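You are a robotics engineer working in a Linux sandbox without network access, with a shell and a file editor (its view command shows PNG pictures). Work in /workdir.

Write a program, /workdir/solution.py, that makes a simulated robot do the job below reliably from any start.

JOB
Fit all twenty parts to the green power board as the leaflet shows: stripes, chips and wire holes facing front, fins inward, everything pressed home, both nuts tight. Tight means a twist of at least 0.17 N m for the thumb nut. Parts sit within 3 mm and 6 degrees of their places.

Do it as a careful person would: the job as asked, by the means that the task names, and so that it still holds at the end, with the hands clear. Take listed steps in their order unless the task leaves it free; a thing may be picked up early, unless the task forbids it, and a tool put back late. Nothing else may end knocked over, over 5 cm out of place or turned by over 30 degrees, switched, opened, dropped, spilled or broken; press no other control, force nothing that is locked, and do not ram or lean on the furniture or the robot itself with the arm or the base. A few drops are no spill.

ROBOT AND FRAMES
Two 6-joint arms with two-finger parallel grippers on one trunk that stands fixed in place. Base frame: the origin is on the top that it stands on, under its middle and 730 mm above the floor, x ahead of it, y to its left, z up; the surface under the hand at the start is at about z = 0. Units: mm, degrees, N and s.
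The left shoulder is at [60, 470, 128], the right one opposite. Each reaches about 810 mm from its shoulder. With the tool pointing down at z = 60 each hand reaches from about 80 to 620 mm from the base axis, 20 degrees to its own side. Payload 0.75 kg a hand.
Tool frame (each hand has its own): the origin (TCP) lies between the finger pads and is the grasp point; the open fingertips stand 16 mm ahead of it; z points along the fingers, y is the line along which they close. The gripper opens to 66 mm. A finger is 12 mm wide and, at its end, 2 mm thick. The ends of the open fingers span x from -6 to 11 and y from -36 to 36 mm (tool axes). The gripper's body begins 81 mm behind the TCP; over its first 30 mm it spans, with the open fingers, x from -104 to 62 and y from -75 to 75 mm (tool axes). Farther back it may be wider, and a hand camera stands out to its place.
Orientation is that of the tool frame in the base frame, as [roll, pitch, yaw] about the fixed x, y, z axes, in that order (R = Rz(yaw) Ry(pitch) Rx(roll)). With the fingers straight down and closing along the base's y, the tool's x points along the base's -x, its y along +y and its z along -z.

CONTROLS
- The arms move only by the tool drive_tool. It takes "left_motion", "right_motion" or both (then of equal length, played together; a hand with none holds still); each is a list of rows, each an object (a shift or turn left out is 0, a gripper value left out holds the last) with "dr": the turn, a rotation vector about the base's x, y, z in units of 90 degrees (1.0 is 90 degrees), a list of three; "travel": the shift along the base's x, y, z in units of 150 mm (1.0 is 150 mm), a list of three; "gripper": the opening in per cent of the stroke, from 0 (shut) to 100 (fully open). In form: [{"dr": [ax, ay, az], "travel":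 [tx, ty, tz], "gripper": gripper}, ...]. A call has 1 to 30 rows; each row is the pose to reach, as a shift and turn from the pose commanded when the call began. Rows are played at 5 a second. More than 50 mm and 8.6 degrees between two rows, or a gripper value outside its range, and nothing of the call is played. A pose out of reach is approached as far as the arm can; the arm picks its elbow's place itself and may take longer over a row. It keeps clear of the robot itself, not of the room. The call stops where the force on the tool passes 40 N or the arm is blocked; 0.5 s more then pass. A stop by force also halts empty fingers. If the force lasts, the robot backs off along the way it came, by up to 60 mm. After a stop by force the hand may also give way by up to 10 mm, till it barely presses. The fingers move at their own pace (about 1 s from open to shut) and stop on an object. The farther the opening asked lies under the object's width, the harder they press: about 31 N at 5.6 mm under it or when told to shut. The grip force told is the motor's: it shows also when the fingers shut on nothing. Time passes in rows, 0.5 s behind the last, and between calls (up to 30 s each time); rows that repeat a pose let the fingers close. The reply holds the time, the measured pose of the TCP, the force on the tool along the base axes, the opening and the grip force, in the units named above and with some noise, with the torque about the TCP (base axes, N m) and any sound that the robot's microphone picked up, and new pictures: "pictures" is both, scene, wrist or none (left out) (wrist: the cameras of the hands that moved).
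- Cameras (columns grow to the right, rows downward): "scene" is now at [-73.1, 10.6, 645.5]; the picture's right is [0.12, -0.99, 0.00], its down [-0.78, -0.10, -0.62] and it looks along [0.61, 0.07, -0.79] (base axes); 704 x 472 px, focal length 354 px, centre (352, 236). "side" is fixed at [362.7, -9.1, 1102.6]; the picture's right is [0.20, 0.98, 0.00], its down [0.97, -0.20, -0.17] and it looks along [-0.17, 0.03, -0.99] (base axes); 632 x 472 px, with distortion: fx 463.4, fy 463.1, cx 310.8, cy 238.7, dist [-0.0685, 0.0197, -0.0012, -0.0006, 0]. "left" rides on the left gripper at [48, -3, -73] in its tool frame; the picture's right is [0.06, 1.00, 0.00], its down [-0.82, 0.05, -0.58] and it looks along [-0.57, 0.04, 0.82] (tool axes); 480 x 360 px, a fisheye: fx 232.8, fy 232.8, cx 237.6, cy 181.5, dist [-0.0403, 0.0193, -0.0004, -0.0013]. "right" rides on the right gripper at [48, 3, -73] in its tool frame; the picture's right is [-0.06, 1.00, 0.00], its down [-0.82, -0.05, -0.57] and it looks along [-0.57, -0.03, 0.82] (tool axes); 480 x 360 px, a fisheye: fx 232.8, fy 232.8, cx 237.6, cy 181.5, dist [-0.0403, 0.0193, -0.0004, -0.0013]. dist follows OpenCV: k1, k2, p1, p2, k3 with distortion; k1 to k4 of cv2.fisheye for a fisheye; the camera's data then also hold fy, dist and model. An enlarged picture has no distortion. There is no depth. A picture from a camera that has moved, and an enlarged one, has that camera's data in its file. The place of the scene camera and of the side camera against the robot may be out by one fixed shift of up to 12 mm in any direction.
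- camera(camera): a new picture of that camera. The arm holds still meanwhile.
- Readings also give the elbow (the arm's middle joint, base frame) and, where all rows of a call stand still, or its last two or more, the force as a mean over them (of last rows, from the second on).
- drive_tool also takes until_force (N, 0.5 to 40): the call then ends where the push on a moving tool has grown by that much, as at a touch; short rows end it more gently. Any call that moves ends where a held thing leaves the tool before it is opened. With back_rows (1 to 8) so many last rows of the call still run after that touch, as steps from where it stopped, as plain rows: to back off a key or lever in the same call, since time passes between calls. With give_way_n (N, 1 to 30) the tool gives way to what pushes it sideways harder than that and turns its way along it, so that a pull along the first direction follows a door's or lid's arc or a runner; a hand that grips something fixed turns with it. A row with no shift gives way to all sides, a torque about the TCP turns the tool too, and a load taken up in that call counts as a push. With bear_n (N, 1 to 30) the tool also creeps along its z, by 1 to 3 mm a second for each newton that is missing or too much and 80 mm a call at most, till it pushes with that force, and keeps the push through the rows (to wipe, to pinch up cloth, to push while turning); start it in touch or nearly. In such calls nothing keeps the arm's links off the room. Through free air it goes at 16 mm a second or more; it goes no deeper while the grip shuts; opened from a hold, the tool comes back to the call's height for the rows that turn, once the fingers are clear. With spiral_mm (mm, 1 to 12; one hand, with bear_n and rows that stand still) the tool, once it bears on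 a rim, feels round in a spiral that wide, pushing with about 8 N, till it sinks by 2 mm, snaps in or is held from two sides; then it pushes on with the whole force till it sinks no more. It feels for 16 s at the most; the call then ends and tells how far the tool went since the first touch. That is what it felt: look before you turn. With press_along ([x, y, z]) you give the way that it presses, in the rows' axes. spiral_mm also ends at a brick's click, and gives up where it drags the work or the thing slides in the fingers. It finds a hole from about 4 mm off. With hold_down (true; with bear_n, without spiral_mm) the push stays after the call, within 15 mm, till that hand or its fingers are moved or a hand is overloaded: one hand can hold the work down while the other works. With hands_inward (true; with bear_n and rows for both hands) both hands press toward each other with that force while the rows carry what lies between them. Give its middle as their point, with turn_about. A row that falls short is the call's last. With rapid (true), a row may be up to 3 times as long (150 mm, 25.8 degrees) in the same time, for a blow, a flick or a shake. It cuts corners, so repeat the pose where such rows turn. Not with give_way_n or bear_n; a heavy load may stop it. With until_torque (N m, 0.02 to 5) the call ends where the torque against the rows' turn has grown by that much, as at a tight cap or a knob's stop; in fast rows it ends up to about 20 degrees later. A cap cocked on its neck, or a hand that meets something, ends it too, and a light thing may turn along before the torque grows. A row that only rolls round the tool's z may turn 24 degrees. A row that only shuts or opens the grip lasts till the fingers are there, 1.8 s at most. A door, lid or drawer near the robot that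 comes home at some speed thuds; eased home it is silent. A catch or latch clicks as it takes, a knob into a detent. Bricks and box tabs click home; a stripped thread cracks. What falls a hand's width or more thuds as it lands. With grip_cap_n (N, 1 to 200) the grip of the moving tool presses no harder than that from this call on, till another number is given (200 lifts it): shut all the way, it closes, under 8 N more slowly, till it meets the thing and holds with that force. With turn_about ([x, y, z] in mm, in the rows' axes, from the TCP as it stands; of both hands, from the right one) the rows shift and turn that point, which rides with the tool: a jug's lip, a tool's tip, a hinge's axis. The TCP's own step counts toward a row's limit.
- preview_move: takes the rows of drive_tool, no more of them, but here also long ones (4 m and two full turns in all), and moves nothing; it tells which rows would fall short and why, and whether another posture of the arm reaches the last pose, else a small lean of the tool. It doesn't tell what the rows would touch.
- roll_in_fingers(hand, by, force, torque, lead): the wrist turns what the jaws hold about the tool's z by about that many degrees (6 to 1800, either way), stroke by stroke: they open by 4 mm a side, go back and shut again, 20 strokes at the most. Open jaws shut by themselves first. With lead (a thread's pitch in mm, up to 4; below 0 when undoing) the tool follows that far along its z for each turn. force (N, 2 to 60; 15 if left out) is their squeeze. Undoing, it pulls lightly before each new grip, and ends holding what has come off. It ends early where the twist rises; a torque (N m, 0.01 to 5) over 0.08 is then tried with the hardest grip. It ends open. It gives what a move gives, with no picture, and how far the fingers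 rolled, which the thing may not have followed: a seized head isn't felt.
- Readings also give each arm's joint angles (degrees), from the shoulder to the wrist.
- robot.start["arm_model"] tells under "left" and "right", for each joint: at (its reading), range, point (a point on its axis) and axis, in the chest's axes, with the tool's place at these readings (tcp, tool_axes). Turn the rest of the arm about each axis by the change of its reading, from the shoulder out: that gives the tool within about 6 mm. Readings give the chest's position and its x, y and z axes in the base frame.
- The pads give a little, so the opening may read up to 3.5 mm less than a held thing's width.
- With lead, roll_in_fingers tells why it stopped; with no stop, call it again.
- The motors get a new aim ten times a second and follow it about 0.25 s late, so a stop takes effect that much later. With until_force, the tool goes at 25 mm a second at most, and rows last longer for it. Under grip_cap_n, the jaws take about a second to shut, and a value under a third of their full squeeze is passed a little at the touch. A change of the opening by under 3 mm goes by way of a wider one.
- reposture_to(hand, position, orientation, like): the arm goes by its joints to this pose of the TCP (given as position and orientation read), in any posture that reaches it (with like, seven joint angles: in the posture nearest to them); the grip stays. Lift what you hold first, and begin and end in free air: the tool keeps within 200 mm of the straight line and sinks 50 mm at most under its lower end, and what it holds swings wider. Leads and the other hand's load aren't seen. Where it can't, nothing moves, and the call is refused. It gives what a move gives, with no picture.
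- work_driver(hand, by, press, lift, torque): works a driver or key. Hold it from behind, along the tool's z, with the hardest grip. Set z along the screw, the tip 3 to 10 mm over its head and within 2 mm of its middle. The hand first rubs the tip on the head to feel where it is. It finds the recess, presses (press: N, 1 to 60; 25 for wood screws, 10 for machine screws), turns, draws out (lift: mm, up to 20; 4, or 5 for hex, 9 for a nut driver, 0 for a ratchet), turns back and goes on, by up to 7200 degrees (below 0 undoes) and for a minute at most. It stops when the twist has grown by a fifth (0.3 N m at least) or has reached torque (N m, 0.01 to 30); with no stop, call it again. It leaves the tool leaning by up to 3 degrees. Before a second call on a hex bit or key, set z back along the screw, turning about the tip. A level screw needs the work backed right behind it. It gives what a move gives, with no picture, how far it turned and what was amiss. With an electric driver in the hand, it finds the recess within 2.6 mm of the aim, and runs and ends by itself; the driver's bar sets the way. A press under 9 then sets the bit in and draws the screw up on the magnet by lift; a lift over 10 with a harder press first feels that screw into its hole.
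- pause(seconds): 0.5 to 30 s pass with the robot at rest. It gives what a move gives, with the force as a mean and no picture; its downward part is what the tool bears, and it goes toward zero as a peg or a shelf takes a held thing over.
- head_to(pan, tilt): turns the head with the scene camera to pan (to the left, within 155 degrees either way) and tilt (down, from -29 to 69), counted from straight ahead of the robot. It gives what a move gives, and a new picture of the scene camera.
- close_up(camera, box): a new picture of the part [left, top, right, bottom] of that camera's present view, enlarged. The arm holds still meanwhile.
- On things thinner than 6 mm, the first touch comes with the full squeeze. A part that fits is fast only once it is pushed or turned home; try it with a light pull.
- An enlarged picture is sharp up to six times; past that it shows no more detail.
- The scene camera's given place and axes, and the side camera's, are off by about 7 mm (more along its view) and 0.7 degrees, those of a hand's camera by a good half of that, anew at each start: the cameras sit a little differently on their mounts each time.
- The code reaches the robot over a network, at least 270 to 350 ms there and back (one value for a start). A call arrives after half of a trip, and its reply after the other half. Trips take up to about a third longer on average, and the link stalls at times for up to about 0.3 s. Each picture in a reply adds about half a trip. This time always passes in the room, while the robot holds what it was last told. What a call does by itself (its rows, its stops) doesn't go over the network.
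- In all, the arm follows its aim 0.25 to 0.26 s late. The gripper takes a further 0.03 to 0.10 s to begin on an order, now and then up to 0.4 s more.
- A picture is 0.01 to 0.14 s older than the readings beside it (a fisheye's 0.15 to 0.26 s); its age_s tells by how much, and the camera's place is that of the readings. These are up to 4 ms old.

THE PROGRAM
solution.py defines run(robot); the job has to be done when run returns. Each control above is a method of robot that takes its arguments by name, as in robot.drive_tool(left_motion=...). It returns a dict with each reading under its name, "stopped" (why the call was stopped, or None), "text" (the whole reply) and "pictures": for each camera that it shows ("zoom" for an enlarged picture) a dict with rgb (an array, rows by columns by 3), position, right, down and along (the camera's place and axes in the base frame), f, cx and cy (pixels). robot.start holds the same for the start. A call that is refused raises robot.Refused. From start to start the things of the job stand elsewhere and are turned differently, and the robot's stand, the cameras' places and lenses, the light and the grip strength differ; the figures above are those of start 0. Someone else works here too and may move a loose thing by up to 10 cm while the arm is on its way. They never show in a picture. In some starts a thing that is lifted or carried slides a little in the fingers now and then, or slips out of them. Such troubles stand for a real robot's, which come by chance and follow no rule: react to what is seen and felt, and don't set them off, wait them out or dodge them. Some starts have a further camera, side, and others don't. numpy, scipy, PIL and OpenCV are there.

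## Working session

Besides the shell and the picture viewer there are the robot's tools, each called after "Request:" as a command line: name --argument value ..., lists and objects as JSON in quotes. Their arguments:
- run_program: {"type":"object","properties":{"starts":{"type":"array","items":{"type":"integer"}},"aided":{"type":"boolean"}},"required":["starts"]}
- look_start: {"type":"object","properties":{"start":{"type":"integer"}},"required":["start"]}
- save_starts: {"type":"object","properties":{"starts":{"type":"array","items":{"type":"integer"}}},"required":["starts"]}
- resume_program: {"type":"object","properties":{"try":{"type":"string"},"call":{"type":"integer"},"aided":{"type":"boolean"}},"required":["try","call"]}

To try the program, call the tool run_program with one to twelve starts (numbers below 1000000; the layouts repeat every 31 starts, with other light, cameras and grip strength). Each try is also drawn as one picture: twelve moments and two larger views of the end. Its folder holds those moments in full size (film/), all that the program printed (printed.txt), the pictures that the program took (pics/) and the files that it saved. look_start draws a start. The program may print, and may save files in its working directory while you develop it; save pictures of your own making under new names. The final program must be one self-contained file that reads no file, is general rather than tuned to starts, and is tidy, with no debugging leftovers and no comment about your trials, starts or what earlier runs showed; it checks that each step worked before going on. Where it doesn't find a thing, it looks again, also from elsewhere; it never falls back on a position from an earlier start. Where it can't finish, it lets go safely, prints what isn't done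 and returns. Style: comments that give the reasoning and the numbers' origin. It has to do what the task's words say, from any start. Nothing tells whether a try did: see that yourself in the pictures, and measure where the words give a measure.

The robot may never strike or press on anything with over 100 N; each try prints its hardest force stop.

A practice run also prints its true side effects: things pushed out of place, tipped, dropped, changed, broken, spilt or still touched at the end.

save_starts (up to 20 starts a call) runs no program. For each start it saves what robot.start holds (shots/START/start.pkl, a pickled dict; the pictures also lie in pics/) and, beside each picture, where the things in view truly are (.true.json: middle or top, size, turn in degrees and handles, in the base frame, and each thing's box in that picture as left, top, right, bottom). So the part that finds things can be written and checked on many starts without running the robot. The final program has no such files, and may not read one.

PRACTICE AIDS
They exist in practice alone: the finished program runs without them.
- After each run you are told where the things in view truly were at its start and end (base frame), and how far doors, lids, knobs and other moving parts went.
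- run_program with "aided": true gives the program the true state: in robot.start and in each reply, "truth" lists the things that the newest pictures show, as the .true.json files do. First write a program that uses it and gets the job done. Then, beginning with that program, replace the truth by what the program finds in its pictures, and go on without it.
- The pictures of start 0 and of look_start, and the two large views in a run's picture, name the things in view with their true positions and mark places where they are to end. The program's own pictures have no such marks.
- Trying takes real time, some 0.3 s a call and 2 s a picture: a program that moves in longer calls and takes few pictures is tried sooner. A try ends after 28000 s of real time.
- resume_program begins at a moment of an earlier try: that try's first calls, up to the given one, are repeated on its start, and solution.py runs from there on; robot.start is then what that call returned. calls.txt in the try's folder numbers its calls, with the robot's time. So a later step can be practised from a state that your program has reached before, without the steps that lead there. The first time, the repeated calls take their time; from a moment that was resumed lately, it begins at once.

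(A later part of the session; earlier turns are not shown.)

```bash
cd /workdir; cat src/h_job.py
```

```text
# ------------------------------------------------------------------------------------------------
# The hands' work
# ------------------------------------------------------------------------------------------------

ROLL = 150.0               # how far the wrist rolls either way in a stroke; its stops lie at 175
SEATED = 3.2               # a part that is home is seen at most this high; on its pins it stands 6 mm higher
TIGHT = 0.24               # N m beyond the wrist's friction: 0.17 is asked for, and the fingers slip from about 0.3


class Hands:
    """Getting about, and measuring parts with the hands' cameras."""

    def __init__(self, robot):
        self.link = Link(robot)
        self.arms = {side: Arm(self.link, side) for side in ('left', 'right')}
        self.bench = Bench(self.link)

    def dump(self):  #DBG
        return dict(arms={s: {k: v for k, v in a.__dict__.items() if k not in ('link', 'held')} for s, a in self.arms.items()}, held={s: a.held and ([p.shape for p in self.bench.parts].index(a.held[0]), a.held[1]) for s, a in self.arms.items()}, parts=[(p.T, p.state, p.tried, p.strayed) for p in self.bench.parts], bench={k: getattr(self.bench, k) for k in ('T', 'head', 'eye')}, views=[dbg_pack(v) for v in self.bench.first_views] if DBG.views else [], n=DBG.n)  #DBG

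    def lowest(self, arm, tool):
        return min(apply(T, shape.points)[:, 2].min() if k else (T @ TIPS)[2, 3] - 4
                   for k, (shape, T) in enumerate(arm.carried(tool)))

    def rise(self, arm):
        """Gets the hand into free air."""
        if arm.meets:
            arm.meets = False
            if not arm.held:
                arm.move(arm.tool() @ pose(z=-70), pace=15, free=False)
            arm.swing(arm.ready)
        tool = arm.tool()
        short = CLEAR - self.lowest(arm, tool)
        if short > 8:
            arm.move(arm.within_reach(raised(tool, short + 4)), pace=25)

    def travel(self, arm, T, opening=None):
        """Up, across and down to T."""
        self.rise(arm)
        short = CLEAR - self.lowest(arm, T)
        if short > 8:
            arm.move(arm.within_reach(raised(T, short)), opening)
            arm.move(arm.within_reach(T), pace=25)
        else:
            arm.move(arm.within_reach(T), opening)

    def park(self, arm):
        """Up and outward, where the arm hides neither the board nor a mat from the head."""
        if not arm.parked:
            self.rise(arm)
            arm.move(pose(350, -500 * arm.sense, 280) @ DOWN, opening=40)
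            arm.parked = True

    def call_up(self, arm):
        """Clears the way for an arm. The first time, it looks at the board and at its mat from high up."""
        for other in self.arms.values():
            if other is not arm:
                self.park(other)
        if len(arm.fixes) < 2:
            self.rise(arm)
            for support, aside in (('board', pose(-40, -60 * arm.sense)), (arm.side, pose())):
                T = self.bench.T[support] @ aside
                for shift in ((-40, 0, 160), (-70, 20, 190)):
                    arm.move(pose(*(T[:3, 3] + shift)) @ DOWN, opening=FULL_OPENING)
                    if arm.take_bearings(self.bench.on(support), T):
                        break
                else:
                    raise Trouble('no bearings')

    def bearings(self, arm, support, near, but=None):
        view = arm.take_bearings(self.bench.on(support, but), pose(*near[:2, 3], self.bench.T[support][2, 3]))
        if not view:
            raise Trouble('no bearings')
        return view

    def measure_part(self, arm, part, others, T, pivot, doubt, view=None):
        """Fits a part, thought to be at T, in the given picture of the hand's camera or in a close one."""
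        tool = arm.tool()
        view = view or arm.view(apply(inv(tool), corners(part.shape, T, 4)))
        fit = Fit([view], [(part.shape, T)], others + arm.carried(tool)[:1], pivot, doubt)
        dbg_fit('part', fit, view)  #DBG
        return fit

    def measure_hold(self, arm, part, others, doubt):
        """Finds how the part sits in the fingers. It may have slid, or pivoted between them."""
        tool = arm.tool()
        T = tool @ arm.held[1]
        view = arm.view(apply(inv(tool), corners(part.shape, T, 6)))
        arm.check_hold()
        best = None
        for doubt in (doubt, [2.5, 1, 5, 2, 6, 2], [3, 1, 8, 2, 16, 2], [5, 2, 6, 8, 10, 8]):
            fit = self.measure_part(arm, part, others, T, tool @ TIPS, doubt, view)
            if not best or fit.quality > best.quality + 0.06:          # more freedom alone gains a little
                best = fit
            if best.quality > 0.7 * part.plain:
                break
        if best.quality < 0.52 * part.plain:
            raise Trouble('it is not seen in the fingers')
        arm.held = (part.shape, inv(tool) @ best.move @ T)
        note('  hold', unstep(inv(TIPS) @ arm.held[1] @ part.planned @ TIPS))  #DBG
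        return view

    def seat(self, arm, part, height):
        """How far the part stands off its place, as a step; None if it isn't seen there.

        Its holes leave it little play but in height: it is about that high, or stands on its pins.
        """
        place = self.bench.place(part)
        view, others = self.bearings(arm, 'board', place, part), self.bench.on('board', part)
        if norm(view.T[:3, 3] - place[:3, 3]) > 170:
            view = arm.view(apply(inv(arm.tool()), corners(part.shape, place, 10)))
        fits = [(self.measure_part(arm, part, others, raised(place, h), place, [0.5, 0.5, 2, 2, 2, 2], view), h)
                for h in (height, height + 5)]
        fit, height = fits[int(fits[1][0].quality > fits[0][0].quality + 0.1)]
        note('  SITS' if arm.held else 'RESULT', part.name, 'q%.2f' % fit.quality, fit.step + (0, 0, height, 0, 0, 0))  #DBG
        return fit.step + (0, 0, height, 0, 0, 0) if fit.quality > 0.55 else None

    def sits(self, arm, part, height=0.0, unseen=False):
        """Whether the part is seen in its place at that height; `unseen` if it can't be made out."""
        off = self.seat(arm, part, height)
        return unseen if off is None else norm(off[:2]) < 2 and off[2] < height + SEATED and norm(off[3:]) < 5


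Finding = collections.namedtuple('Finding', 'T quality sunk merit sure')


class Searching(Hands):
    """Finding a part that has fallen or been moved."""

    def candidates(self, view, part, spot, ways):
        """Poses that the part may have near a spot, fitted to the view; the likeliest first."""
        known, ground = self.bench.everything(part) + view.cover, self.bench.ground(spot)
        poses = [T for T in self.bench.usual(part) if norm(T[:2, 3] - spot[:2]) < 25 + part.shape.radius]
        # It may also lie on top of other parts.
        for height in (ground, spot[2]) if spot[2] > ground + 12 else (ground,):
            poses += guesses(view, part.shape, ways, spot, height, known)
        return sorted((self.tested(view, part, T, [2, 2, 2, 7, 7, 7]) for T in poses), key=lambda found: -found.merit)

    def tested(self, view, part, T, doubt):
        """Fits the part near T and judges the fit. Edges alone are misled by stripes, colours alone by a shadow."""
        shape, known = part.shape, self.bench.everything(part) + view.cover
        fit = Fit([view], [(shape, T)], known, pose(*apply(T, shape.middle)), doubt)
        area, gain = explained(view, shape, fit.move @ T, known)
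        dbg_fit('tested', fit, view, np.r_[area, gain]) if DBG.all else 0  #DBG
        in_holes = any(norm((usual - fit.move @ T)[:3, 3]) < 8 for usual in self.bench.usual(part))
        body = apply(fit.move @ T, shape.points[shape.points[:, 2] >= 0] if in_holes else shape.points)
        sunk = max(self.bench.sunk(body), -gap(body, known))          # below 0 it floats, which is as unlikely
        merit = fit.quality ** 2 * area * max(gain + 0.15, 0.02) / (1 + (max(abs(sunk) - 3, 0) / 6) ** 2)
        sure = fit.count > 35 and gain > -0.02 and fit.quality + 2 * min(gain, 0.07) > 0.72
        sure |= fit.count > 400 and fit.quality > 0.85                      # grey fins look much like the table
        return Finding(fit.move @ T, fit.quality, sunk, merit, sure and sunk < 10)

    def best_double(self, view, part, T):
        """Which of a pose and its doubles the edges, the pins and the colours speak for: index and finding."""
        known, poses = self.bench.everything(part) + view.cover, [T @ turn for turn in (np.eye(4), *part.doubles)]
        found = [self.tested(view, part, T, [1, 1, 1.5, 2, 2, 2]) for T in poses]
        left = [k for k, f in enumerate(found) if f.quality > max(other.quality for other in found) - 0.12]
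        credit = np.array([60 * f.quality - 2 * max(abs(f.sunk) - 2, 0) + 10 * pins_seen(view, part.shape, f.T, known)
                           for f in (found[k] for k in left)])
        note('  doubles', np.round([f.quality for f in found], 2), left)  #DBG
        best = left[likeliest(view, part.shape, [poses[k] for k in left], known, credit)]
        return best, found[best]

    def settle(self, part, view, close, poses, ways):
        """What a first view, the poses that it suggests and a close view make of the part.

        The two cameras may disagree by a centimetre, but hardly in their turn.
        """
        middle = apply(poses[0], part.shape.middle)
        found = [self.tested(close, part, T, [5, 5, 3, 5, 5, 5]) for T in poses[:3]]
        found = sorted(found + self.candidates(close, part, middle * (1, 1, 0), ways), key=lambda f: -f.merit)[:4]
        found = [max(f, self.tested(close, part, f.T, [2, 2, 2, 7, 7, 7]), key=lambda f: f.merit) for f in found]
        T = max(found, key=lambda f: f.merit + self.tested(view, part, f.T, [5, 5, 3, 2, 2, 2]).merit).T
        return self.best_double(close, part, T)[1]

    def hover(self, point, height, yaw=0):
        """Brings the nearer hand over a point, and lets it take bearings if a support is in view."""
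        arm = min(self.arms.values(), key=lambda arm: arm.outward(pose(*point))[1])
        self.call_up(arm)
        self.travel(arm, pose(*point[:2], height, yaw) @ DOWN, FULL_OPENING)
        with contextlib.suppress(Trouble):
            self.bearings(arm, self.bench.nearest(point + (60, 0, 0)), pose(*point))
        return arm

    def examine(self, part, view, spot, ways):
        """Tells whether the part lies at a spot of a view. A hand's camera has to bear it out from above."""
        found = self.candidates(view, part, spot, ways)
        dbg_fit('guess', Fit([view], [(part.shape, found[0].T)], [], found[0].T, [0.1] * 6), view, [found[0].quality])  #DBG
        if max(f.quality for f in found) < 0.3:
            return False
        poses, middle = [f.T for f in found], part.shape.middle
        for yaw in (0, 50, -50):
            arm = self.hover(apply(poses[0], middle), CLEAR + 22, yaw)
            close = arm.view(apply(inv(arm.tool()), corners(part.shape, poses[0], part.shape.radius)))
            T, quality, _, _, sure = self.settle(part, view, close, poses, ways)
            dbg_fit('found', Fit([close], [(part.shape, T)], [], T, [0.1] * 6), close, np.r_[quality, _, sure, apply(T, middle), T[2, :3]])  #DBG
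            # Far from where it was looked for, the picture may have cut it off.
            if sure and norm(apply(T, middle) - apply(poses[0], middle)) < 0.5 * part.shape.radius or quality < 0.45:
                break
            poses = [T]
        if not sure:
            return False
        part.T, part.state = raised(T, np.clip(self.bench.sunk(apply(T, part.shape.points)), 0, 6)), 'stray'
        for state, usual, rise in zip(('packed', 'set'), self.bench.usual(part), (0, part.stop)):
            # Its pins or its thread hold it if it stands this near; all turns of a nut are alike.
            offs = [unstep(inv(usual) @ T @ twin) for twin in part.twins]
            if any(norm(off[:2]) < 2.5 and off[2] < rise + SEATED and norm(off[3:5]) < 5 and abs(off[5]) < 16 for off in offs):
                part.T, part.state = raised(usual, max(0, offs[0][2]) if rise else 0), state
        part.strayed |= part.state == 'stray'
        note('FOUND', part.name, part.state, unstep(part.T))  #DBG
        return True

    def locate(self, part):
        """Looks with the head, and then with the hands behind whatever may hide the part from it."""
        bench, ways = self.bench, ways_to_lie(part.shape)
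        for arm in self.arms.values():
            self.park(arm)
        for side in self.arms:
            for reach, turn in ((50, 20), (125, 48)):          # a mat is a loose thing too
                with contextlib.suppress(Trouble):
                    bench.find_mat(side, bench.T[side], reach, turn)
                    break
        spots_seen = [apply(T, part.shape.middle) for T in bench.usual(part)
                      if self.tested(bench.view(corners(part.shape, T, 20)), part, T, [1, 1, 2, 2, 2, 2]).sure]
        spots_seen += bench.sightings(part)[:5]
        note('SPOTS', np.array(spots_seen).round().tolist())  #DBG
        views = [bench.view(spot + (20 + 1.5 * part.shape.radius) * np.vstack([np.eye(3), -np.eye(3)])) for spot in spots_seen]
        if any(self.examine(part, view, spot, ways) for view, spot in zip(views, spots_seen)):
            return
        stations = [bench.T['board'][:3, 3] + (x, y, 0) for x in (-190, -50, 80) for y in (-230, -80, 80, 230)]
        stations += [bench.T[side][:3, 3] + (x, 0, 0) for side in self.arms for x in (-110, 50)]
        stations += [np.array([40.0, y, 0]) for y in (-190, 190)]          # beside the mast
        for point in sorted(stations, key=lambda point: norm(point[:2] - part.T[:2, 3])):
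            arm = self.hover(point, 200)
            view = arm.view()
            near = [spot for _, spot in spots(view, part.shape, bench.everything(part) + view.cover, count=3)
                    if norm(spot[:2] - point[:2]) < 160 and spot[2] < CLEAR]
            views = [arm.view(apply(inv(arm.tool()), corners(part.shape, pose(*spot), 20))) for spot in near]
            if any(self.examine(part, view, spot, ways) for view, spot in zip(views, near)):
                return
        raise Missing('it is nowhere to be seen')


class Fetching(Searching):
    """Getting a part into a grip that suits its place."""

    def choose_route(self, part):
        for route in routes(part, self.arms.values(), self.bench):
            if any(b and meeting(part, [(a.arm, a.pose), (b.arm, b.pose)]) is None for a, b in zip(route, route[1:])):
                continue
            if route[0].arm.clears_itself(pick_pose(part, route[0])):
                twin = (route[-1] or route[0]).twin
                part.T = part.T @ twin
                note('GRIP', part.name, [g and (g.arm.side, round(float(g.cost), 1), g.width, unstep(inv(twin) @ g.pose @ TIPS @ inv(DOWN)).round().astype(int).tolist()) for g in route])  #DBG
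                return [grip and grip._replace(pose=inv(twin) @ grip.pose) for grip in route]
< truncated lines 256-338 >
...quality > 0.35 or rough.quality > 0.6:
                return fit.move @ rough.move @ T
        raise Trouble('the other hand does not see it')

    def hand_over(self, part, giver, grip):
        taker, tips = grip.arm, TIPS[:3, 3]
        T = meeting(part, [(giver, inv(giver.held[1])), (taker, grip.pose)])
        if T is None:
            raise Trouble('the hands cannot meet')
        self.rise(giver)
        giver.meets = True
        giver.swing(T @ inv(giver.held[1]))
        self.measure_hold(giver, part, [], [1.5, 0.8, 3, 1.5, 3, 1.5])
        T = giver.tool() @ giver.held[1]
        over = -apply(inv(grip.pose @ TIPS), part.shape.points)[:, 2].min()
        taker.grip(grip.opening)
        taker.swing(T @ grip.pose @ pose(z=-over - 40))
        taker.meets = True
        # Neither arm has bearings in this posture, so the taker goes by what it sees of the part and the other's fingers.
        T = self.sight_offer(part, giver, taker, T, 8)
        for back, doubt in ((over + 8, 2.5), (7, 1.5)):
            taker.home_in(T @ grip.pose @ pose(z=-back), tips, 3, 3, 2)
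            T = self.sight_offer(part, giver, taker, T, doubt)
        taker.home_in(T @ grip.pose, tips, 1.5)
        giver.check_hold()
        self.shut_on(taker, part, T, grip)
        giver.held = None
        giver.grip(opened(giver.get('opening')))
        self.park(giver)
        self.measure_hold(taker, part, [], [2, 1, 2, 3, 3, 3])

    def fetch(self, part):
        """Gives the arm that then holds the part ready for fitting."""
        if part.state == 'stray': dbg_state('stray%d' % self.bench.parts.index(part), self)  #DBG
        route = self.choose_route(part)
        for grip in filter(None, reversed(route)):
            self.call_up(grip.arm)
        self.pick(part, route[0])
        if not route[-1]:
            self.rise(route[0].arm)
            self.measure_hold(route[0].arm, part, [], [2, 1, 3, 3, 3, 3])
            raise Trouble('it has to be gripped anew')
        for held, grip in zip(route, route[1:]):
            self.hand_over(part, held.arm, grip)
        return route[-1].arm

    def lay_down(self, arm):
        """Puts what the hand holds on the bare table, if possible on a side that it rests on."""
        (shape, held), things = arm.held, self.bench.everything()
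        spots = [pose(x, y, 0, yaw) for x, y in self.bench.bare() if y * arm.sense < 0 for yaw in range(0, 360, 30)]
        ways = [way @ inv(held) for way, rests in ways_to_lie(shape) if rests and slant((way @ inv(held))[:3, 2], (0, 0, -1)) < 48]

        def cost(T):
            T = raised(T, 3 - self.lowest(arm, T))
            return (strain(arm, T, opened(arm.get('opening')), things) + 0.05 * slant(T[:3, 2], (0, 0, -1))
                    - 0.3 * gap(apply(T @ held, shape.points), things[:-1]))

        T = min((spot @ way for spot in spots for way in ways or [DOWN]), key=cost)
        self.travel(arm, raised(T, 12 - self.lowest(arm, T)))
        arm.move(raised(T, 1 - self.lowest(arm, T)), pace=5, free=False)
        arm.held = None
        arm.grip(opened(arm.get('opening')))


class Fitting(Fetching):
    """Putting a part into its place."""

    def sight_place(self, arm, part, doubt):
        self.bearings(arm, 'board', self.bench.place(part))
        return self.measure_hold(arm, part, self.bench.on('board'), doubt)

    def turn_round(self, arm, part, double):
        """Takes it that the held part is this double of what it seemed, and offers it to its place that way."""
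        arm.held = (part.shape, arm.held[1] @ double)
        note('  TURNED ROUND')  #DBG
        if strain(arm, self.over_place(arm, part, 0), opened(arm.get('opening'), 8), self.bench.on('board')) == np.inf:
            raise Trouble('it is held the wrong way round')
        self.travel(arm, self.over_place(arm, part, part.travel + 24))

    def over_place(self, arm, part, height):
        """The tool's pose that holds the part so high over its place."""
        return raised(self.bench.place(part), height) @ inv(arm.held[1])

    def height(self, arm, part):
        return (inv(self.bench.place(part)) @ arm.tool() @ arm.held[1])[2, 3]

    def sink(self, arm, part):
        """Lowers the part step by step till it is home or stands on something. Gives its height then."""
        height = self.height(arm, part)
        while True:
            goal = max(height - 7, part.stop - 1)
            arm.move(self.over_place(arm, part, goal), pace=5, free=False)
            before, height = height, self.height(arm, part)
            note('    sink', unstep(inv(self.bench.place(part)) @ arm.tool() @ arm.held[1]), arm.get('force'))  #DBG
            if height < part.stop + 1 or before - height < 2 or height - goal > 4:
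                return height

    def snapped(self):
        """A part snaps as it goes home, and pops if it is pulled out again."""
        return self.link.heard.rfind('snap') > self.link.heard.rfind('pop')

    def press_home(self, arm, part):
        """Presses a part that has found its holes. A clip takes 12 to 15 N, other parts next to nothing."""
        home = raised(arm.tool(), min(0, part.stop - self.height(arm, part)))
        for force in (12, 18, 25) if part.snaps else (6, 14):
            if not self.snapped():
                arm.press(home, force, arm.held[1][:3, 3])
                note('    pressed', force, self.height(arm, part), arm.get('mean force'), self.link.heard)  #DBG
            if self.snapped() or not part.snaps:
                # The fingers may hide too much of it. Then their depth has to tell, till they have let go.
                deep = force > 10 and self.height(arm, part) < part.stop + 1
                arm.slacken()
                if self.snapped() or self.sits(arm, part, part.stop, deep):
                    return True
        return False

    def insert(self, arm, part):
        self.link.heard = ''
        self.travel(arm, self.over_place(arm, part, part.travel + 24))
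        upright = [turn for turn in part.doubles if turn[2, 2] > 0.99]
        if part.strayed and upright:
            view, tool = self.sight_place(arm, part, [1.5, 0.8, 3, 1.5, 3, 1.5]), arm.tool()
            poses = [tool @ arm.held[1] @ turn for turn in (np.eye(4), *upright)]
            if best := likeliest(view, part.shape, poses, self.bench.on('board') + view.cover):
                self.turn_round(arm, part, upright[best - 1])
        for count, spiral in enumerate((3, 4, 5, 4)):
            # What tells the two ways round apart may be hidden, as the relay's pins are.
            if count == 2 and part.strayed and part.keyed:
                self.turn_round(arm, part, pose(yaw=180))
            self.sight_place(arm, part, [1.5, 0.8, 3, 1.5, 3, 1.5])
            arm.home_in(self.over_place(arm, part, part.travel + 8), arm.held[1][:3, 3], 2, 3)
            self.sight_place(arm, part, [0.7, 0.5, 1.5, 1, 1.5, 1])
            arm.home_in(self.over_place(arm, part, part.travel + 4), arm.held[1][:3, 3], 0.8, 3, 4)
            if self.sink(arm, part) > part.travel - 2.5 and not self.snapped():
                arm.drive([arm.command] * 3, bear_n=15 if part.snaps else 9, spiral_mm=spiral, press_along=[0, 0, -1])
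                note('    SPIRAL', self.height(arm, part))  #DBG
                if not self.snapped() and part.stop + 4 < self.height(arm, part) < part.travel - 2:
                    self.sink(arm, part)
            if (self.snapped() or self.height(arm, part) < part.travel - 1.5) and self.press_home(arm, part):
                arm.held, part.T, part.state = None, raised(self.bench.place(part), part.stop), 'set'
                return
            note('    RETRY')  #DBG
            arm.move(raised(arm.tool(), part.travel + 12 - self.height(arm, part)), pace=6, free=False)
        raise Trouble('it would not go in')

    def stroke(self, arm, friction):
        """Turns the gripped nut as far as the wrist goes. Tells whether it became tight."""
        start, twists = arm.tool()[:2, 3], [0.0]
        while arm.rolled() < ROLL - 8:
            if twists[-1] < 0.08 and not arm.roll(ROLL - arm.rolled(), until_torque=0.15)['stopped']:
                friction.append(float(arm.get('ft_torque')[2]))
                break
            # A stop may have other causes, so the twist is read while the nut is turned on slowly.
            arm.roll(6, pace=3)
            twists.append(arm.get('ft_torque')[2] - np.clip(np.median(friction or [0.08]), 0.03, 0.12))
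            note('    twist %.2f' % twists[-1], np.round(friction, 2), arm.rolled(), arm.get('opening'), norm(arm.tool()[:2, 3] - start))  #DBG
            if min(twists[-2:]) > TIGHT - 0.04 and twists[-1] + twists[-2] > 2 * TIGHT:
                return True
            # Fingers that slip on the nut soon slide off it.
            if twists[-1] < max(twists) - 0.07 or norm(arm.tool()[:2, 3] - start) > 4:
                break
        return False

    def screw(self, arm, part):
        """Runs the nut down with strokes of the wrist. The robot's own rolling wanders off so low a nut."""
        place, axis, friction = self.bench.place(part), (0, 0, TIPS[2, 3]), []
        height = part.T[2, 3] - place[2, 3]

        def around_nut():
            """The nut has to lie on the wrist's axis, which passes a little beside the fingertips' middle."""
            return pose(*apply(place, (0, 0, height + 6)), yaw_of(arm.tool() @ DOWN)) @ DOWN @ pose(z=-axis[2])

        for _ in range(18):
            if arm.get('opening') > 28:
                arm.home_in(around_nut(), axis, 1.2, 2, 4)
                arm.grip(0)
            if not 18 < arm.get('opening') < 26:
                raise Trouble('the fingers did not get the nut')
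            if height > part.stop - 1.5:
                arm.press(arm.tool(), 3, axis)            # till the thread has caught, the nut only lies on its post
            else:
                arm.slacken()
            tight = self.stroke(arm, friction)
            arm.slacken(opening=36)
            if not tight:
                if norm(arm.miss(around_nut(), axis)[:2]) > 3:
                    arm.home_in(around_nut(), axis, 2, 4)
                arm.roll(-ROLL - arm.rolled())
            off = self.seat(arm, part, height)
            if off is None or norm(off[:2]) > 2.5:
                raise Trouble('the nut is not on its post')
            height = off[2]
            note('    nut at %.2f' % height, tight)  #DBG
            if tight and height < 1.8:
                return
        raise Trouble('the nut would not screw down')

    def let_go(self, arm, part):
        if arm.get('gripper_force') > 5:
            arm.grip(arm.get('opening') + 9)
        over = self.bench.place(part)[2, 3] + part.top + 12 - (arm.tool() @ TIPS)[2, 3]
        arm.move(raised(arm.tool(), over), pace=10, free=False)
        if not self.sits(arm, part):
            raise Trouble('it does not sit right')


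class Job(Fitting):
    def prepare(self):
        for attempt, tilt in enumerate((56, 50, 62)):
            try:
                for arm in self.arms.values():
                    self.park(arm)
                    arm.measure_mount()
                return self.bench.survey(tilt)
            except Trouble:
                if attempt == 2:
                    raise

    def holder(self):
        return next((arm for arm in self.arms.values() if arm.held), None)

    def free_hands(self):
        """Lets go of everything, so that nothing falls, and lifts the hands clear."""
        for arm in sorted(self.arms.values(), key=lambda arm: bool(arm.held)):
            if arm.held:
                self.lay_down(arm)
            elif arm.get('gripper_force') > 5 and arm.get('opening') > 0.3:
                arm.slacken(opening=arm.get('opening') + 9)
            self.park(arm)

    def attempt(self, part):
        """Fits a part from whatever state it is in."""
        if part.state == 'lost':
            self.free_hands()
            self.locate(part)
        if part.state == 'set':
            arm = self.return_to(part)
        else:
            arm = self.fetch(part)
            self.insert(arm, part)
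        if part.stop:
            self.screw(arm, part)
        self.let_go(arm, part)
        part.T, part.state = self.bench.place(part), 'fitted'

    def return_to(self, part):
        """Brings an open hand back over a part that is in its place already. Gives the arm."""
        grips = fitting_grips(part, self.arms.values(), self.bench)
        if not grips:
            raise Trouble('no grip reaches it')
        arm, tool = grips[0].arm, part.T @ grips[0].pose
        self.call_up(arm)
        self.travel(arm, raised(tool, part.top + 12), max(grips[0].opening, 36))
        self.bearings(arm, 'board', part.T)
        return arm

    def complete(self, part):
        troubles = []
        while len(troubles) < 14 and sum(isinstance(trouble, Missing) for trouble in troubles) < 3:
            try:
                return self.attempt(part)
            except (Trouble, ValueError, IndexError) as trouble:          # the last two: a picture gave nothing to work on
                if not isinstance(trouble, Trouble): import traceback; print(traceback.format_exc()[-700:])  #DBG
                note('TROUBLE', part.name, trouble); print('TROUBLE', DBG.n, part.name, trouble)  #DBG
                troubles.append(trouble)
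                part.state = 'stray' if isinstance(trouble, Mistaken) else 'lost'
                if 'bearings' in str(trouble):
                    for arm in self.arms.values():
                        arm.fixes = arm.fixes[:1]
        raise Trouble(f'{part.name}: {troubles[-1]}')

    def inspect(self):
        """Looks over the board for parts that have left their places. What the head doubts, a hand looks at."""
        bench = self.bench
        for arm in self.arms.values():
            self.park(arm)
        view = bench.view(corners(bench.shapes['board'], bench.T['board'], 10))
        for part in bench.parts:
            if part.state == 'fitted':
                fit = Fit([view], [(part.shape, part.T)], bench.on('board', part), part.T, [0.7, 0.7, 1, 2, 2, 2])
                if fit.quality < 0.62 or norm(fit.step[:3]) > 2.5:
                    dbg_fit('inspect', fit, view); note('DOUBTED', part.name)  #DBG
                    if not self.sits(self.hover(part.T[:3, 3], CLEAR + 22), part):
                        part.state = 'lost'

    def undone(self):
        return [part for part in self.bench.parts if part.state != 'fitted']

    def assemble(self):
        """Fits the parts in their order. One that has fallen may have knocked others out."""
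        for _ in range(30):
            if not self.undone():
                return
            part = self.undone()[0]
            dbg_state('before%d' % self.bench.parts.index(part), self)  #DBG
            self.complete(part)
            if part.strayed or not self.undone():
                self.inspect()
```

```bash
cd /workdir; sed -n 254,340p src/h_job.py
```

```text
                note('GRIP', part.name, [g and (g.arm.side, round(float(g.cost), 1), g.width, unstep(inv(twin) @ g.pose @ TIPS @ inv(DOWN)).round().astype(int).tolist()) for g in route])  #DBG
                return [grip and grip._replace(pose=inv(twin) @ grip.pose) for grip in route]
        raise Trouble('no grip reaches it')

    def sight(self, arm, part):
        """Looks at the part that is to be picked. In its mat it can only be shifted and turned a little."""
        if part.state == 'packed':
            view = self.bearings(arm, part.side, part.T)
            fit = self.measure_part(arm, part, self.bench.on(part.side, part), part.T, part.T, [1.5, 1.5, 0.3, 0.2, 0.2, 2], view)
        else:
            with contextlib.suppress(Trouble):
                self.bearings(arm, self.bench.nearest(part.T[:3, 3]), part.T)
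            middle = pose(*apply(part.T, part.shape.middle))
            for doubt in (2.5, 9, 16):        # away from the supports, the hand is less sure of where it is
                view = arm.view(apply(inv(arm.tool()), corners(part.shape, part.T, 2 * doubt)))
                fit = self.measure_part(arm, part, self.bench.everything(part), part.T, middle, [doubt] * 3 + [2] * 3, view)
                if fit.quality > 0.65:
                    break
        if fit.quality < 0.55:
            raise Trouble('it is not where it was')
        part.T = fit.move @ part.T
        return view

    def shut_on(self, arm, part, T, grip):
        """Grips the part that stands at T. The fingers draw it into line, but not along their faces."""
        arm.grip(0)
        note('  shut', unstep(inv(T @ grip.pose @ TIPS) @ arm.tool() @ TIPS), 'width', grip.width, arm.get('opening'))  #DBG
        if not max(0.3, grip.width - 6) < arm.get('opening') < grip.width + 3:
            arm.grip(grip.opening)
            raise Trouble('the fingers did not get it')
        off = unstep(inv(T @ grip.pose @ TIPS) @ arm.tool() @ TIPS) * (1, 0, 1, 0, 1, 0)
        arm.held, part.state = (part.shape, inv(grip.pose @ TIPS @ step(off) @ inv(TIPS))), 'held'
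        part.planned = grip.pose  #DBG

    def pick(self, part, grip):
        arm, tips, packed = grip.arm, TIPS[:3, 3], part.state == 'packed'
        tool = pick_pose(part, grip)
        part.tried.append(tool)
        up = way_up(tool)
        over = ((apply(part.T, part.shape.points) - apply(tool, tips)) @ up).max()
        self.travel(arm, pose(*up * (over + 24)) @ tool, grip.opening)
        view = self.sight(arm, part)
        if not packed and part.doubles:
            other, found = self.best_double(view, part, part.T)
            if other:
                part.T = found.T
                raise Mistaken('it lies another way round')
        if norm(arm.home_in(pose(*up * 9) @ pick_pose(part, grip), tips, 3)) > 8:
            raise Trouble('the hand met something')
        self.sight(arm, part)
        goal = pick_pose(part, grip)
        if norm(arm.home_in(goal, tips, 1.3)) > 5:
            raise Trouble('the fingers did not get down to it')
        if not packed and apply(goal, tips)[2] < apply(part.T, part.shape.points)[:, 2].min() + 2.5:
            arm.press(raised(goal, -2), 2, tips)          # only the touch tells the height well enough for a flat thing
        self.shut_on(arm, part, part.T, grip)
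        gripped = arm.tool()
        if packed and part.binds:
            # A long slot grips what is drawn a little askew; rocking lets the mat fall free each time it passes square.
            arm.move(raised(gripped, 2), pace=5, free=False)
            arm.drive([raised(arm.command, 0.7 * k) @ pose(yaw=2.5 * np.sin(k * np.pi / 3)) for k in range(1, 19)])
        arm.move(raised(gripped, 25), pace=8, free=False)
        if packed and not self.mat_stayed(arm, part):
            arm.move(gripped, pace=8, free=False)
            arm.held = None
            arm.grip(grip.opening)
            raise Trouble('its mat came along')

    def mat_stayed(self, arm, part):
        """The mats are light: a part that binds in its hole takes its mat along."""
        view = arm.view()
        fit = Fit([view], self.bench.on(part.side), arm.carried(arm.tool()), pose(*part.T[:3, 3]), [2.5, 2.5, 2, 0.7, 0.7, 1])
        dbg_fit('stayed', fit, view)  #DBG
        return fit.quality > 0.5 and norm(fit.step[:3]) < 8 and norm(fit.step[3:]) < 3.5

    def sight_offer(self, part, giver, taker, T, doubt):
        """Where the taker sees the offered part. The giver's fingers help to find it, but they bend."""
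        cover, middle = taker.carried(taker.tool()), pose(*apply(T, part.shape.middle))
        for doubt in (doubt, 2.3 * doubt):
            view = taker.view(apply(inv(taker.tool()), corners(part.shape, T, 5 + 3 * doubt)))
            rough = Fit([view], giver.carried(T @ inv(giver.held[1])), cover, middle, [doubt] * 3 + [1.3 + doubt / 4] * 3)
            others, offered = giver.carried(rough.move @ T @ inv(giver.held[1]))
            fit = Fit([view], [offered], [others] + cover, rough.move @ middle, [1.2, 1.2, 1.2, 1.5, 1.5, 1.5])
            dbg_fit('meet', rough, view, np.r_[fit.quality, fit.step])  #DBG
            if fit.quality > 0.6 and rough.quality > 0.35 or rough.quality > 0.6:
                return fit.move @ rough.move @ T
        raise Trouble('the other hand does not see it')
```

```bash
cd /workdir; cat src/g_plan.py; cat src/e_kit.py
```

```text
# ------------------------------------------------------------------------------------------------
# Choosing grips. A route is a list of grips: the first picks the part up and the last fits it.
# Usually they are one. A part that lies on its side is turned upright by handing it over, and if
# only one hand reaches both the part and its place, by handing it back.
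# Costs are weighed so that a millimetre of missing room counts 2 and ten degrees of lean count 1.
# ------------------------------------------------------------------------------------------------

CLEAR = 108.0              # height at which things cross the table; the highest part ends at 90
MEETING = (200, 0, 220)    # where the hands meet: over the bare table in front of the board
LEANS = (0, 8, -8, 15, -15, 22, -22, 30, -30, 38, -38, 45, -45)

# `pose` is the tool's in the part's frame; `twin` is the turn of the part that the grip takes for upright.
Grip = collections.namedtuple('Grip', 'cost arm pose width opening twin', defaults=[np.eye(4)])


def cheapest(grips):
    return sorted((grip for grip in grips if grip.cost < np.inf), key=lambda grip: grip.cost)


def opened(width, play=14):
    return round(min(width + play, FULL_OPENING))


def embraces(part, grip, width):
    """Whether the fingertips are the first of the hand to meet the part, and meet it where it is that wide."""
    things, span = [(part.shape, np.eye(4))], 2000.0
    for side in (-1, 1):
        origin = apply(grip @ TIPS, (0, 1000 * side, 0))
        rays = apply(grip @ TIPS, [(0, 0, -back) for back in (0, 3, 6, 12)]) - origin
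        span = span - cast(things, origin, rays / norm(rays, axis=1)[:, None])[0]
    return span.max() > 0.85 * width - 0.5 and gap(apply(grip, hand_skin(round(width + 2))), things) > 0


def room_for(tool, opening, things):
    """The hand's distance from the things. A thin post may pass between the hand's points, so theirs count too."""
    theirs = np.vstack([apply(T, shape.points) for shape, T in things])
    return min(gap(apply(tool, hand_skin(opening)), things), gap(theirs[theirs[:, 2] > 30], [(hand(opening), tool)]))


def strain(arm, tool, opening, things):
    """The cost of having the hand at a pose among the things."""
    q = arm.aim(tool)
    if q is None or arm.aim(raised(tool, 25)) is None or abs(q[5]) > 168 or abs(q[3]) > 110:
        return np.inf
    points = hand_skin(opening)
    room, body = room_for(tool, opening, things), apply(tool, points[points[:, 2] < -60])[:, 2].min()
    # A straight elbow or wrist makes the hand hard to steer; a low body may meet what has no model.
    return np.inf if room <= 0 else (2 * max(0, 5 - room) + 0.2 * max(0, 50 - q[2]) + 0.8 * max(0, 44 - q[2])
                                     + 0.3 * max(0, 30 - q[4]) + 0.02 * max(0, abs(q[5]) - 90) + 0.2 * max(0, 55 - body))


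def fitting_grips(part, arms, bench):
    grips = []
    for (rank, (width, frame)), half in itertools.product(enumerate(part.pinches), (0, 180)):
        # A nut has to turn about the wrist's axis. Other parts are tipped a little by a leaning hand's push.
        for lean in (0,) if part.stop else LEANS:
            grip = grip_at(frame @ pose(yaw=half), lean)
            for arm in arms if embraces(part, grip, width) else ():
                cost = strain(arm, bench.place(part) @ grip, opened(width, 8), bench.on('board', part))
                grips.append(Grip(cost + 1.5 * rank + 0.07 * abs(lean), arm, grip, width, opened(width)))
    # A packed part is kept the way round that it came, if that can be done.
    extra = [0] + [8 * (part.state == 'packed')] * len(part.twins)
    return cheapest(g._replace(cost=g.cost + cost, pose=twin @ g.pose, twin=twin)
                    for g in cheapest(grips) for twin, cost in zip(part.twins, extra))


def holding_grips(part, arms):
    """Grips from all sides. Where there is room the tips go past the middle, which holds round things better."""
    grips = []
    for (width, frame), half, lean in itertools.product(part.holds, (0, 180), range(0, 360, 15)):
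        for depth, cost in ((2, 0), (0, 1), (-4, 4)):
            grip = grip_at(frame @ pose(yaw=half), lean) @ pose(z=depth)
            if embraces(part, grip, width):
                cost += 0.08 * norm(frame[:3, 3] - part.shape.middle)
                grips += [Grip(cost, arm, grip, width, opened(width)) for arm in arms]
    return grips


def pick_pose(part, grip):
    """The tool's pose for picking. Fingers that are nearly level are kept so, and over the ground, or one would miss a flat part."""
    tips = part.T @ grip.pose @ TIPS
    if abs(tips[2, 1]) < 0.15:
        tips[:3, :3] = Rotation.align_vectors([tips[:3, 1] * (1, 1, 0)], [tips[:3, 1]])[0].as_matrix() @ tips[:3, :3]
    short = apply(part.T, part.shape.points)[:, 2].min() + 0.5 - (tips[2, 3] - 5 * abs(tips[2, 0]))
    return raised(tips, np.clip(short, 0, 3)) @ inv(TIPS)


def way_up(tool):
    """The steepest way that the hand can come and go with a finger on either side of a thing."""
    up = (0, 0, 1) - tool[2, 1] * tool[:3, 1]
    return up / norm(up)


def as_pick(grip, part, things):
    """The grip, with the cost of picking the part up with it added."""
    tool = pick_pose(part, grip)
    tilt, askew = slant(tool[:3, 2], (0, 0, -1)), abs(90 - slant(tool[:3, 1], (0, 0, 1)))
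    if tilt > 50 or gap(apply(tool, hand_skin(round(grip.width + 2))), things) <= 0:          # nothing else may be pinched
        return grip._replace(cost=np.inf)
    cost, opening = min((strain(grip.arm, tool, opened(grip.width, play), things) + extra, opened(grip.width, play))
                        for play, extra in ((14, 0), (8, 3)))
    if cost < np.inf and askew > 10 and min(room_for(pose(*way_up(tool) * by) @ tool, opening, things) for by in (15, 35)) <= 0:
        return grip._replace(cost=np.inf)
    repeats = sum(norm(T[:3, 3] - tool[:3, 3]) < 12 and angle_between(T, tool) < 20 for T in part.tried)
    return grip._replace(cost=grip.cost + cost + 0.03 * tilt + 0.05 * askew + 3 * repeats, opening=opening)


def crowding(a, b):
    """The cost of two hands' holding a part together, while either of them opens."""
    room = 30.0
    for one, other, opening in ((a, b, round(a.width)), (a, b, a.opening), (b, a, b.opening)):
        shut = round(other.width)
        room = min(room, gap(apply(one.pose, hand_skin(opening)), [(hand(shut), other.pose)]),
                   gap(apply(other.pose, hand_skin(shut)), [(hand(opening), one.pose)]))
        if room < 3:
            return np.inf
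    return max(0, 9 - room)


def facing(grips, others):
    """For each grip and each of the others, the other's cost and that of not coming from the opposite side."""
    ways, other_ways = (np.reshape([g.pose[:3, 2] for g in group], (-1, 3)) for group in (grips, others))
    angles = np.degrees(np.arccos(np.clip(ways @ other_ways.T, -1, 1)))
    two_hands = np.outer([g.arm.sense for g in grips], [g.arm.sense for g in others]) < 0
    return np.where(two_hands & (angles > 84), 0.04 * (180 - angles) + [g.cost for g in others], np.inf)


def partners(grip, others, outlook=0.0):
    """Up to three grips of the other hand to take the part from this one, with the cost of that added.

    `outlook` is the least that each of them will cost afterwards.
    """
    costs = facing([grip], others)[0]
    tried = (others[k]._replace(cost=costs[k] + crowding(grip, others[k]))
             for k in np.argsort(costs + outlook)[:40] if (costs + outlook)[k] < np.inf)
    return cheapest(itertools.islice((g for g in tried if g.cost < np.inf), 3))


def routes(part, arms, bench):
    """The routes for a part, about the cheapest first. One that ends with None only takes it to the bare table."""
    things, ends = bench.everything(part), fitting_grips(part, arms, bench)
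    direct = cheapest(as_pick(grip, part, things) for grip in ends)
    yield from ([grip] for grip in direct if grip.cost < 12)
    holds = holding_grips(part, arms)
    picks = cheapest(as_pick(grip, part, things) for grip in holds)
    starts = [[start for start in picks if start.arm is arm][:60] for arm in arms]

    def cost(route):          # a hand-over counts 5; a part that is laid down is no nearer to its place
        return sum(grip.cost + 5 if grip else 45 for grip in route) - 5

    found = [[grip] for grip in direct if grip.cost >= 12]
    found += [[start, end] for own in starts for start in own for end in partners(start, ends)[:1]]
    yield from sorted((route for route in found if cost(route) < 20), key=cost)[:30]
    found, outlook = [route for route in found if cost(route) >= 20], facing(holds, ends).min(1, initial=np.inf)
    for start in (start for own in starts for start in own[:30:2]):
        found += [[start, hold, end] for hold in partners(start, holds, outlook) for end in partners(hold, ends)[:1]]
        found += [[start, None]]
    yield from sorted(found, key=cost)[:100]


def meeting(part, hands):
    """A pose of the part at which two hands, given as (arm, tool's pose in the part's frame), both reach it well."""
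    across = sum(arm.sense * grip[:3, 2] for arm, grip in hands)
    level = step(np.r_[0, 0, 0, Rotation.align_vectors([[0, 1, 0]], [across])[0].as_rotvec(degrees=True)])
    best, least = None, np.inf
    for spin, yaw in itertools.product(range(0, 360, 15), (0, -20, 20)):
        T, cost = pose(*MEETING, yaw, spin) @ level @ pose(*-part.shape.middle), 0.0
        for (arm, grip), back in itertools.product(hands, (0, 80)):
            tool = T @ grip @ pose(z=-back)
            q = arm.aim(tool)
            if q is None or max(abs(q[3]), abs(q[5])) > 160 or apply(tool, hand_skin(40))[:, 2].min() < CLEAR:
                cost = np.inf
                break
            cost += 0.02 * abs(q[3]) + 0.01 * abs(q[5]) + 0.3 * max(0, 35 - q[4]) + 0.3 * max(0, q[4] - 110)
        if cost < least:
            best, least = T, cost
    return best
# ------------------------------------------------------------------------------------------------
# The twenty parts, in the leaflet's order
# ------------------------------------------------------------------------------------------------

def pinch(width, turn, z, x=0.0, y=0.0):
    """A width between the fingers and where it is: the middle, with y the line along which they close."""
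    return width, pose(x, y, z, turn)


def upright_pinch(width, z, y=0.0):
    """A pinch from the part's top to its bottom."""
    return width, pose(0, y, z, roll=90)


def grip_at(frame, lean):
    """The tool's pose for a pinch. Leaning towards its camera, the hand reaches farther."""
    return frame @ pose(pitch=-lean) @ DOWN @ inv(TIPS)


class Part:
    """One part and how it is handled.

    side     the side of its mat
    rest     its pose on its mat, as the kit is packed
    place    its pose on the board
    pinches  where it is held for fitting, the best first; low, since it can pivot between the fingers
    holds    where else it can be held, to pick it up as it lies or to hand it over
    twins    turns that leave it the same thing
    doubles  turns after which it only looks much the same
    travel   how far it goes down from the first touch to its place
    snaps    whether it is heard to snap in
    keyed    whether it only goes home the right way round
    binds    whether it tends to bind in its mat
    stop     how far over its place it comes to rest when pressed: a nut is screwed down the rest
    plain    how plainly its edges show between the fingers: the fuse lies in their shade, and its caps mirror
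    """

    def __init__(self, name, solids, side, rest, place, pinches, holds, twins=(), doubles=(),
                 travel=6.0, snaps=False, keyed=False, binds=False, stop=0.0, plain=1.0):
        self.name, self.shape, self.side, self.rest, self.place = name, Shape(solids), side, rest, place
        self.pinches, self.holds, self.twins, self.doubles = pinches, holds, [np.eye(4), *twins], doubles
        self.travel, self.snaps, self.keyed, self.binds, self.stop = travel, snaps, keyed, binds, stop
        self.top, self.plain = self.shape.points[:, 2].max(), plain
        # It is 'packed' in its mat, 'stray' elsewhere, 'lost', 'held', 'set' at its place or 'fitted'.
        self.state, self.T = 'packed', None
        self.tried = []           # the hand's poses at earlier picks
        self.strayed = False      # once it has, it may be taken for one of its doubles


def kit():
    half = [pose(yaw=180)]
    turns = [pose(yaw=a) for a in range(30, 360, 30)]

    def around(middle, **turn):
        return pose(z=middle) @ pose(**turn) @ pose(z=-middle)

    film = dict(pinches=[pinch(32, 0, 9), pinch(15, 90, 9), pinch(32, 0, 18), pinch(15, 90, 18)], twins=half,
                doubles=[around(12.5, roll=180)],
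                holds=[pinch(32, 0, z) for z in (8, 13, 18)] + [pinch(15, 90, 13, y=y) for y in (-9, 0, 9)])
    sink = dict(pinches=[pinch(24, 90, 24)], doubles=[around(21, **{turn: 180}) for turn in ('roll', 'pitch', 'yaw')],
                holds=[pinch(24, 90, 21, y=y) for y in (-40, 0, 40)] + [upright_pinch(41.6, 21, y) for y in (-36, -22, 0, 22, 36)])
    nut = dict(pinches=[pinch(23, turn, 6) for turn in (135, 90, 0, 45)], twins=turns, doubles=[around(10.6, roll=180)],
               holds=[pinch(23, turn, 11) for turn in range(0, 180, 15)] + [upright_pinch(16, 8)], travel=11.5, stop=4.5)
    cap = dict(pinches=[pinch(30, turn, z) for z in (12, 30) for turn in (90, 60, 120, 30, 150, 0)],
               doubles=turns + [around(22.5, pitch=180) @ pose(yaw=a) for a in range(0, 360, 60)],
               holds=[pinch(30, turn, z) for z in (10, 22, 34) for turn in range(0, 180, 15)], travel=6.5, snaps=True)

    def card(length):
        # It is fitted by its ends. Held by its faces it pivots under a push, and the hand's camera sees it edge on.
        return dict(pinches=[pinch(length, 0, z) for z in (9, 23)], doubles=half, travel=8, snaps=True, keyed=True, binds=True,
                    holds=[pinch(5, 90, 21, x=-1.6), upright_pinch(44, 14)] + [pinch(length, 0, z) for z in (7, 18, 29)])

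    caps = [(-95.3, 0, -11), (-31.4, 180, 31), (32.3, 90, 73), (96.1, 0, 115)]
    return [
        Part('relay', relay(), 'right', pose(-78, -81), pose(28, -109),
             [pinch(30, 0, 8), pinch(20, 90, 8), pinch(30, 0, 15), pinch(20, 90, 15)],
             [pinch(30, 0, z) for z in (7, 11, 15)] + [pinch(20, 90, 11, y=y) for y in (-8, 0, 8)],
             doubles=[around(11, pitch=a) @ pose(yaw=b) for a in (0, 90, 180, 270) for b in (0, 180)][1:], keyed=True),
        Part('small transformer', small_transformer(), 'right', pose(-12, -84.5), pose(-12, -16),
             [pinch(27, 0, 11), pinch(24, 90, 11), pinch(27, 0, 18)],
             [pinch(27, 0, 12), pinch(27, 0, 19), pinch(24, 90, 14)], half),
        Part('right film capacitor', film_capacitor(), 'left', pose(-37, 25.5), pose(-22, 42), **film),
        Part('left film capacitor', film_capacitor(), 'left', pose(-37, 94.6), pose(-22, 100), **film),
        Part('terminal block', terminal_block(), 'right', pose(-78, -4), pose(-80, -118, 10),
             [pinch(24, 0, 5), pinch(14, 90, 5), pinch(24, 0, 11)],
             [pinch(24, 0, z) for z in (5, 10)] + [pinch(14, 90, 8, y=y) for y in (-6, 0, 6)],
             doubles=half, travel=8, snaps=True, keyed=True),
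        Part('fuse', fuse(), 'right', pose(-78, 77, 12), pose(-82, -64, 9.2), [pinch(9.6, 90, -4)],
             [(10, pose(y=y, pitch=a) @ pose(yaw=90)) for y in (-13, 0, 13) for a in range(0, 180, 30)],
             [pose(pitch=a) @ pose(yaw=b) for a in range(0, 360, 10) for b in (0, 180)][1:], travel=7, snaps=True, plain=0.72),
        Part('ring choke', choke(), 'right', pose(66, -52, yaw=-90), pose(74, -109), [pinch(18, 90, 10), pinch(36, 0, 20)],
             [(36, pose(z=22, roll=a)) for a in (-20, 0, 20)] + [upright_pinch(40, 20)]
             + [pinch(18, 90, z, y=y) for y, z in ((0, 10), (0, 34), (-12, 22), (12, 22))], half),
        Part('large transformer', large_transformer(), 'right', pose(66, 36), pose(62, -36), [pinch(41.5, 90, 21), pinch(54, 0, 24)],
             [pinch(41.5, 90, 24, y=y) for y in (-7, 0, 7)] + [pinch(54, 0, z) for z in (16, 24, 32)], half),
        Part('fan', fan(), 'left', pose(93, -71, yaw=-90), pose(50, 125), [pinch(50, 90, 24), pinch(15, 0, 28)],
             [pinch(50, 90, z) for z in (13, 25, 37)] + [pinch(15, 0, 25)] + [upright_pinch(50, 25)],
             [around(25, pitch=a) @ pose(yaw=b) for a in (0, 90, 180, 270) for b in (0, 180)][1:], travel=17.5),
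        Part('rear heat sink', heat_sink(), 'left', pose(21.2, 65.5), pose(74, 60), **sink),
        Part('front heat sink', heat_sink(), 'left', pose(21.2, -65.5), pose(26, 60, yaw=180), **sink),
        Part('clamp bar', clamp_bar(), 'left', pose(93, 50), pose(50, 60, 42), [pinch(40, 90, 2.5)],
             [pinch(40, 90, 4.5, y=y) for y in (-25, 0, 25)] + [upright_pinch(9, 4.5, y) for y in (-18, 0, 18)],
             [around(4.5, roll=a) @ pose(yaw=b) for a in (0, 180) for b in (0, 180)][1:], travel=20.5),
        Part('right thumb nut', thumb_nut(), 'left', pose(-37, -99), pose(50, 30, 51), **nut),
        Part('left thumb nut', thumb_nut(), 'left', pose(-37, -39), pose(50, 90, 51), **nut),
        *[Part(f'striped capacitor {k + 1}', striped_capacitor(), 'left', pose(-98, y, yaw=yaw), pose(-70, to), **cap)
          for k, (y, yaw, to) in enumerate(caps)],
        Part('red card', red_card(), 'right', pose(-14, -12.2, yaw=180), pose(-47, -94, 10), **card(39.6)),
        Part('blue card', blue_card(), 'right', pose(-10.4, 72.2), pose(-14, -100, 10), **card(51.6)),
    ]
```

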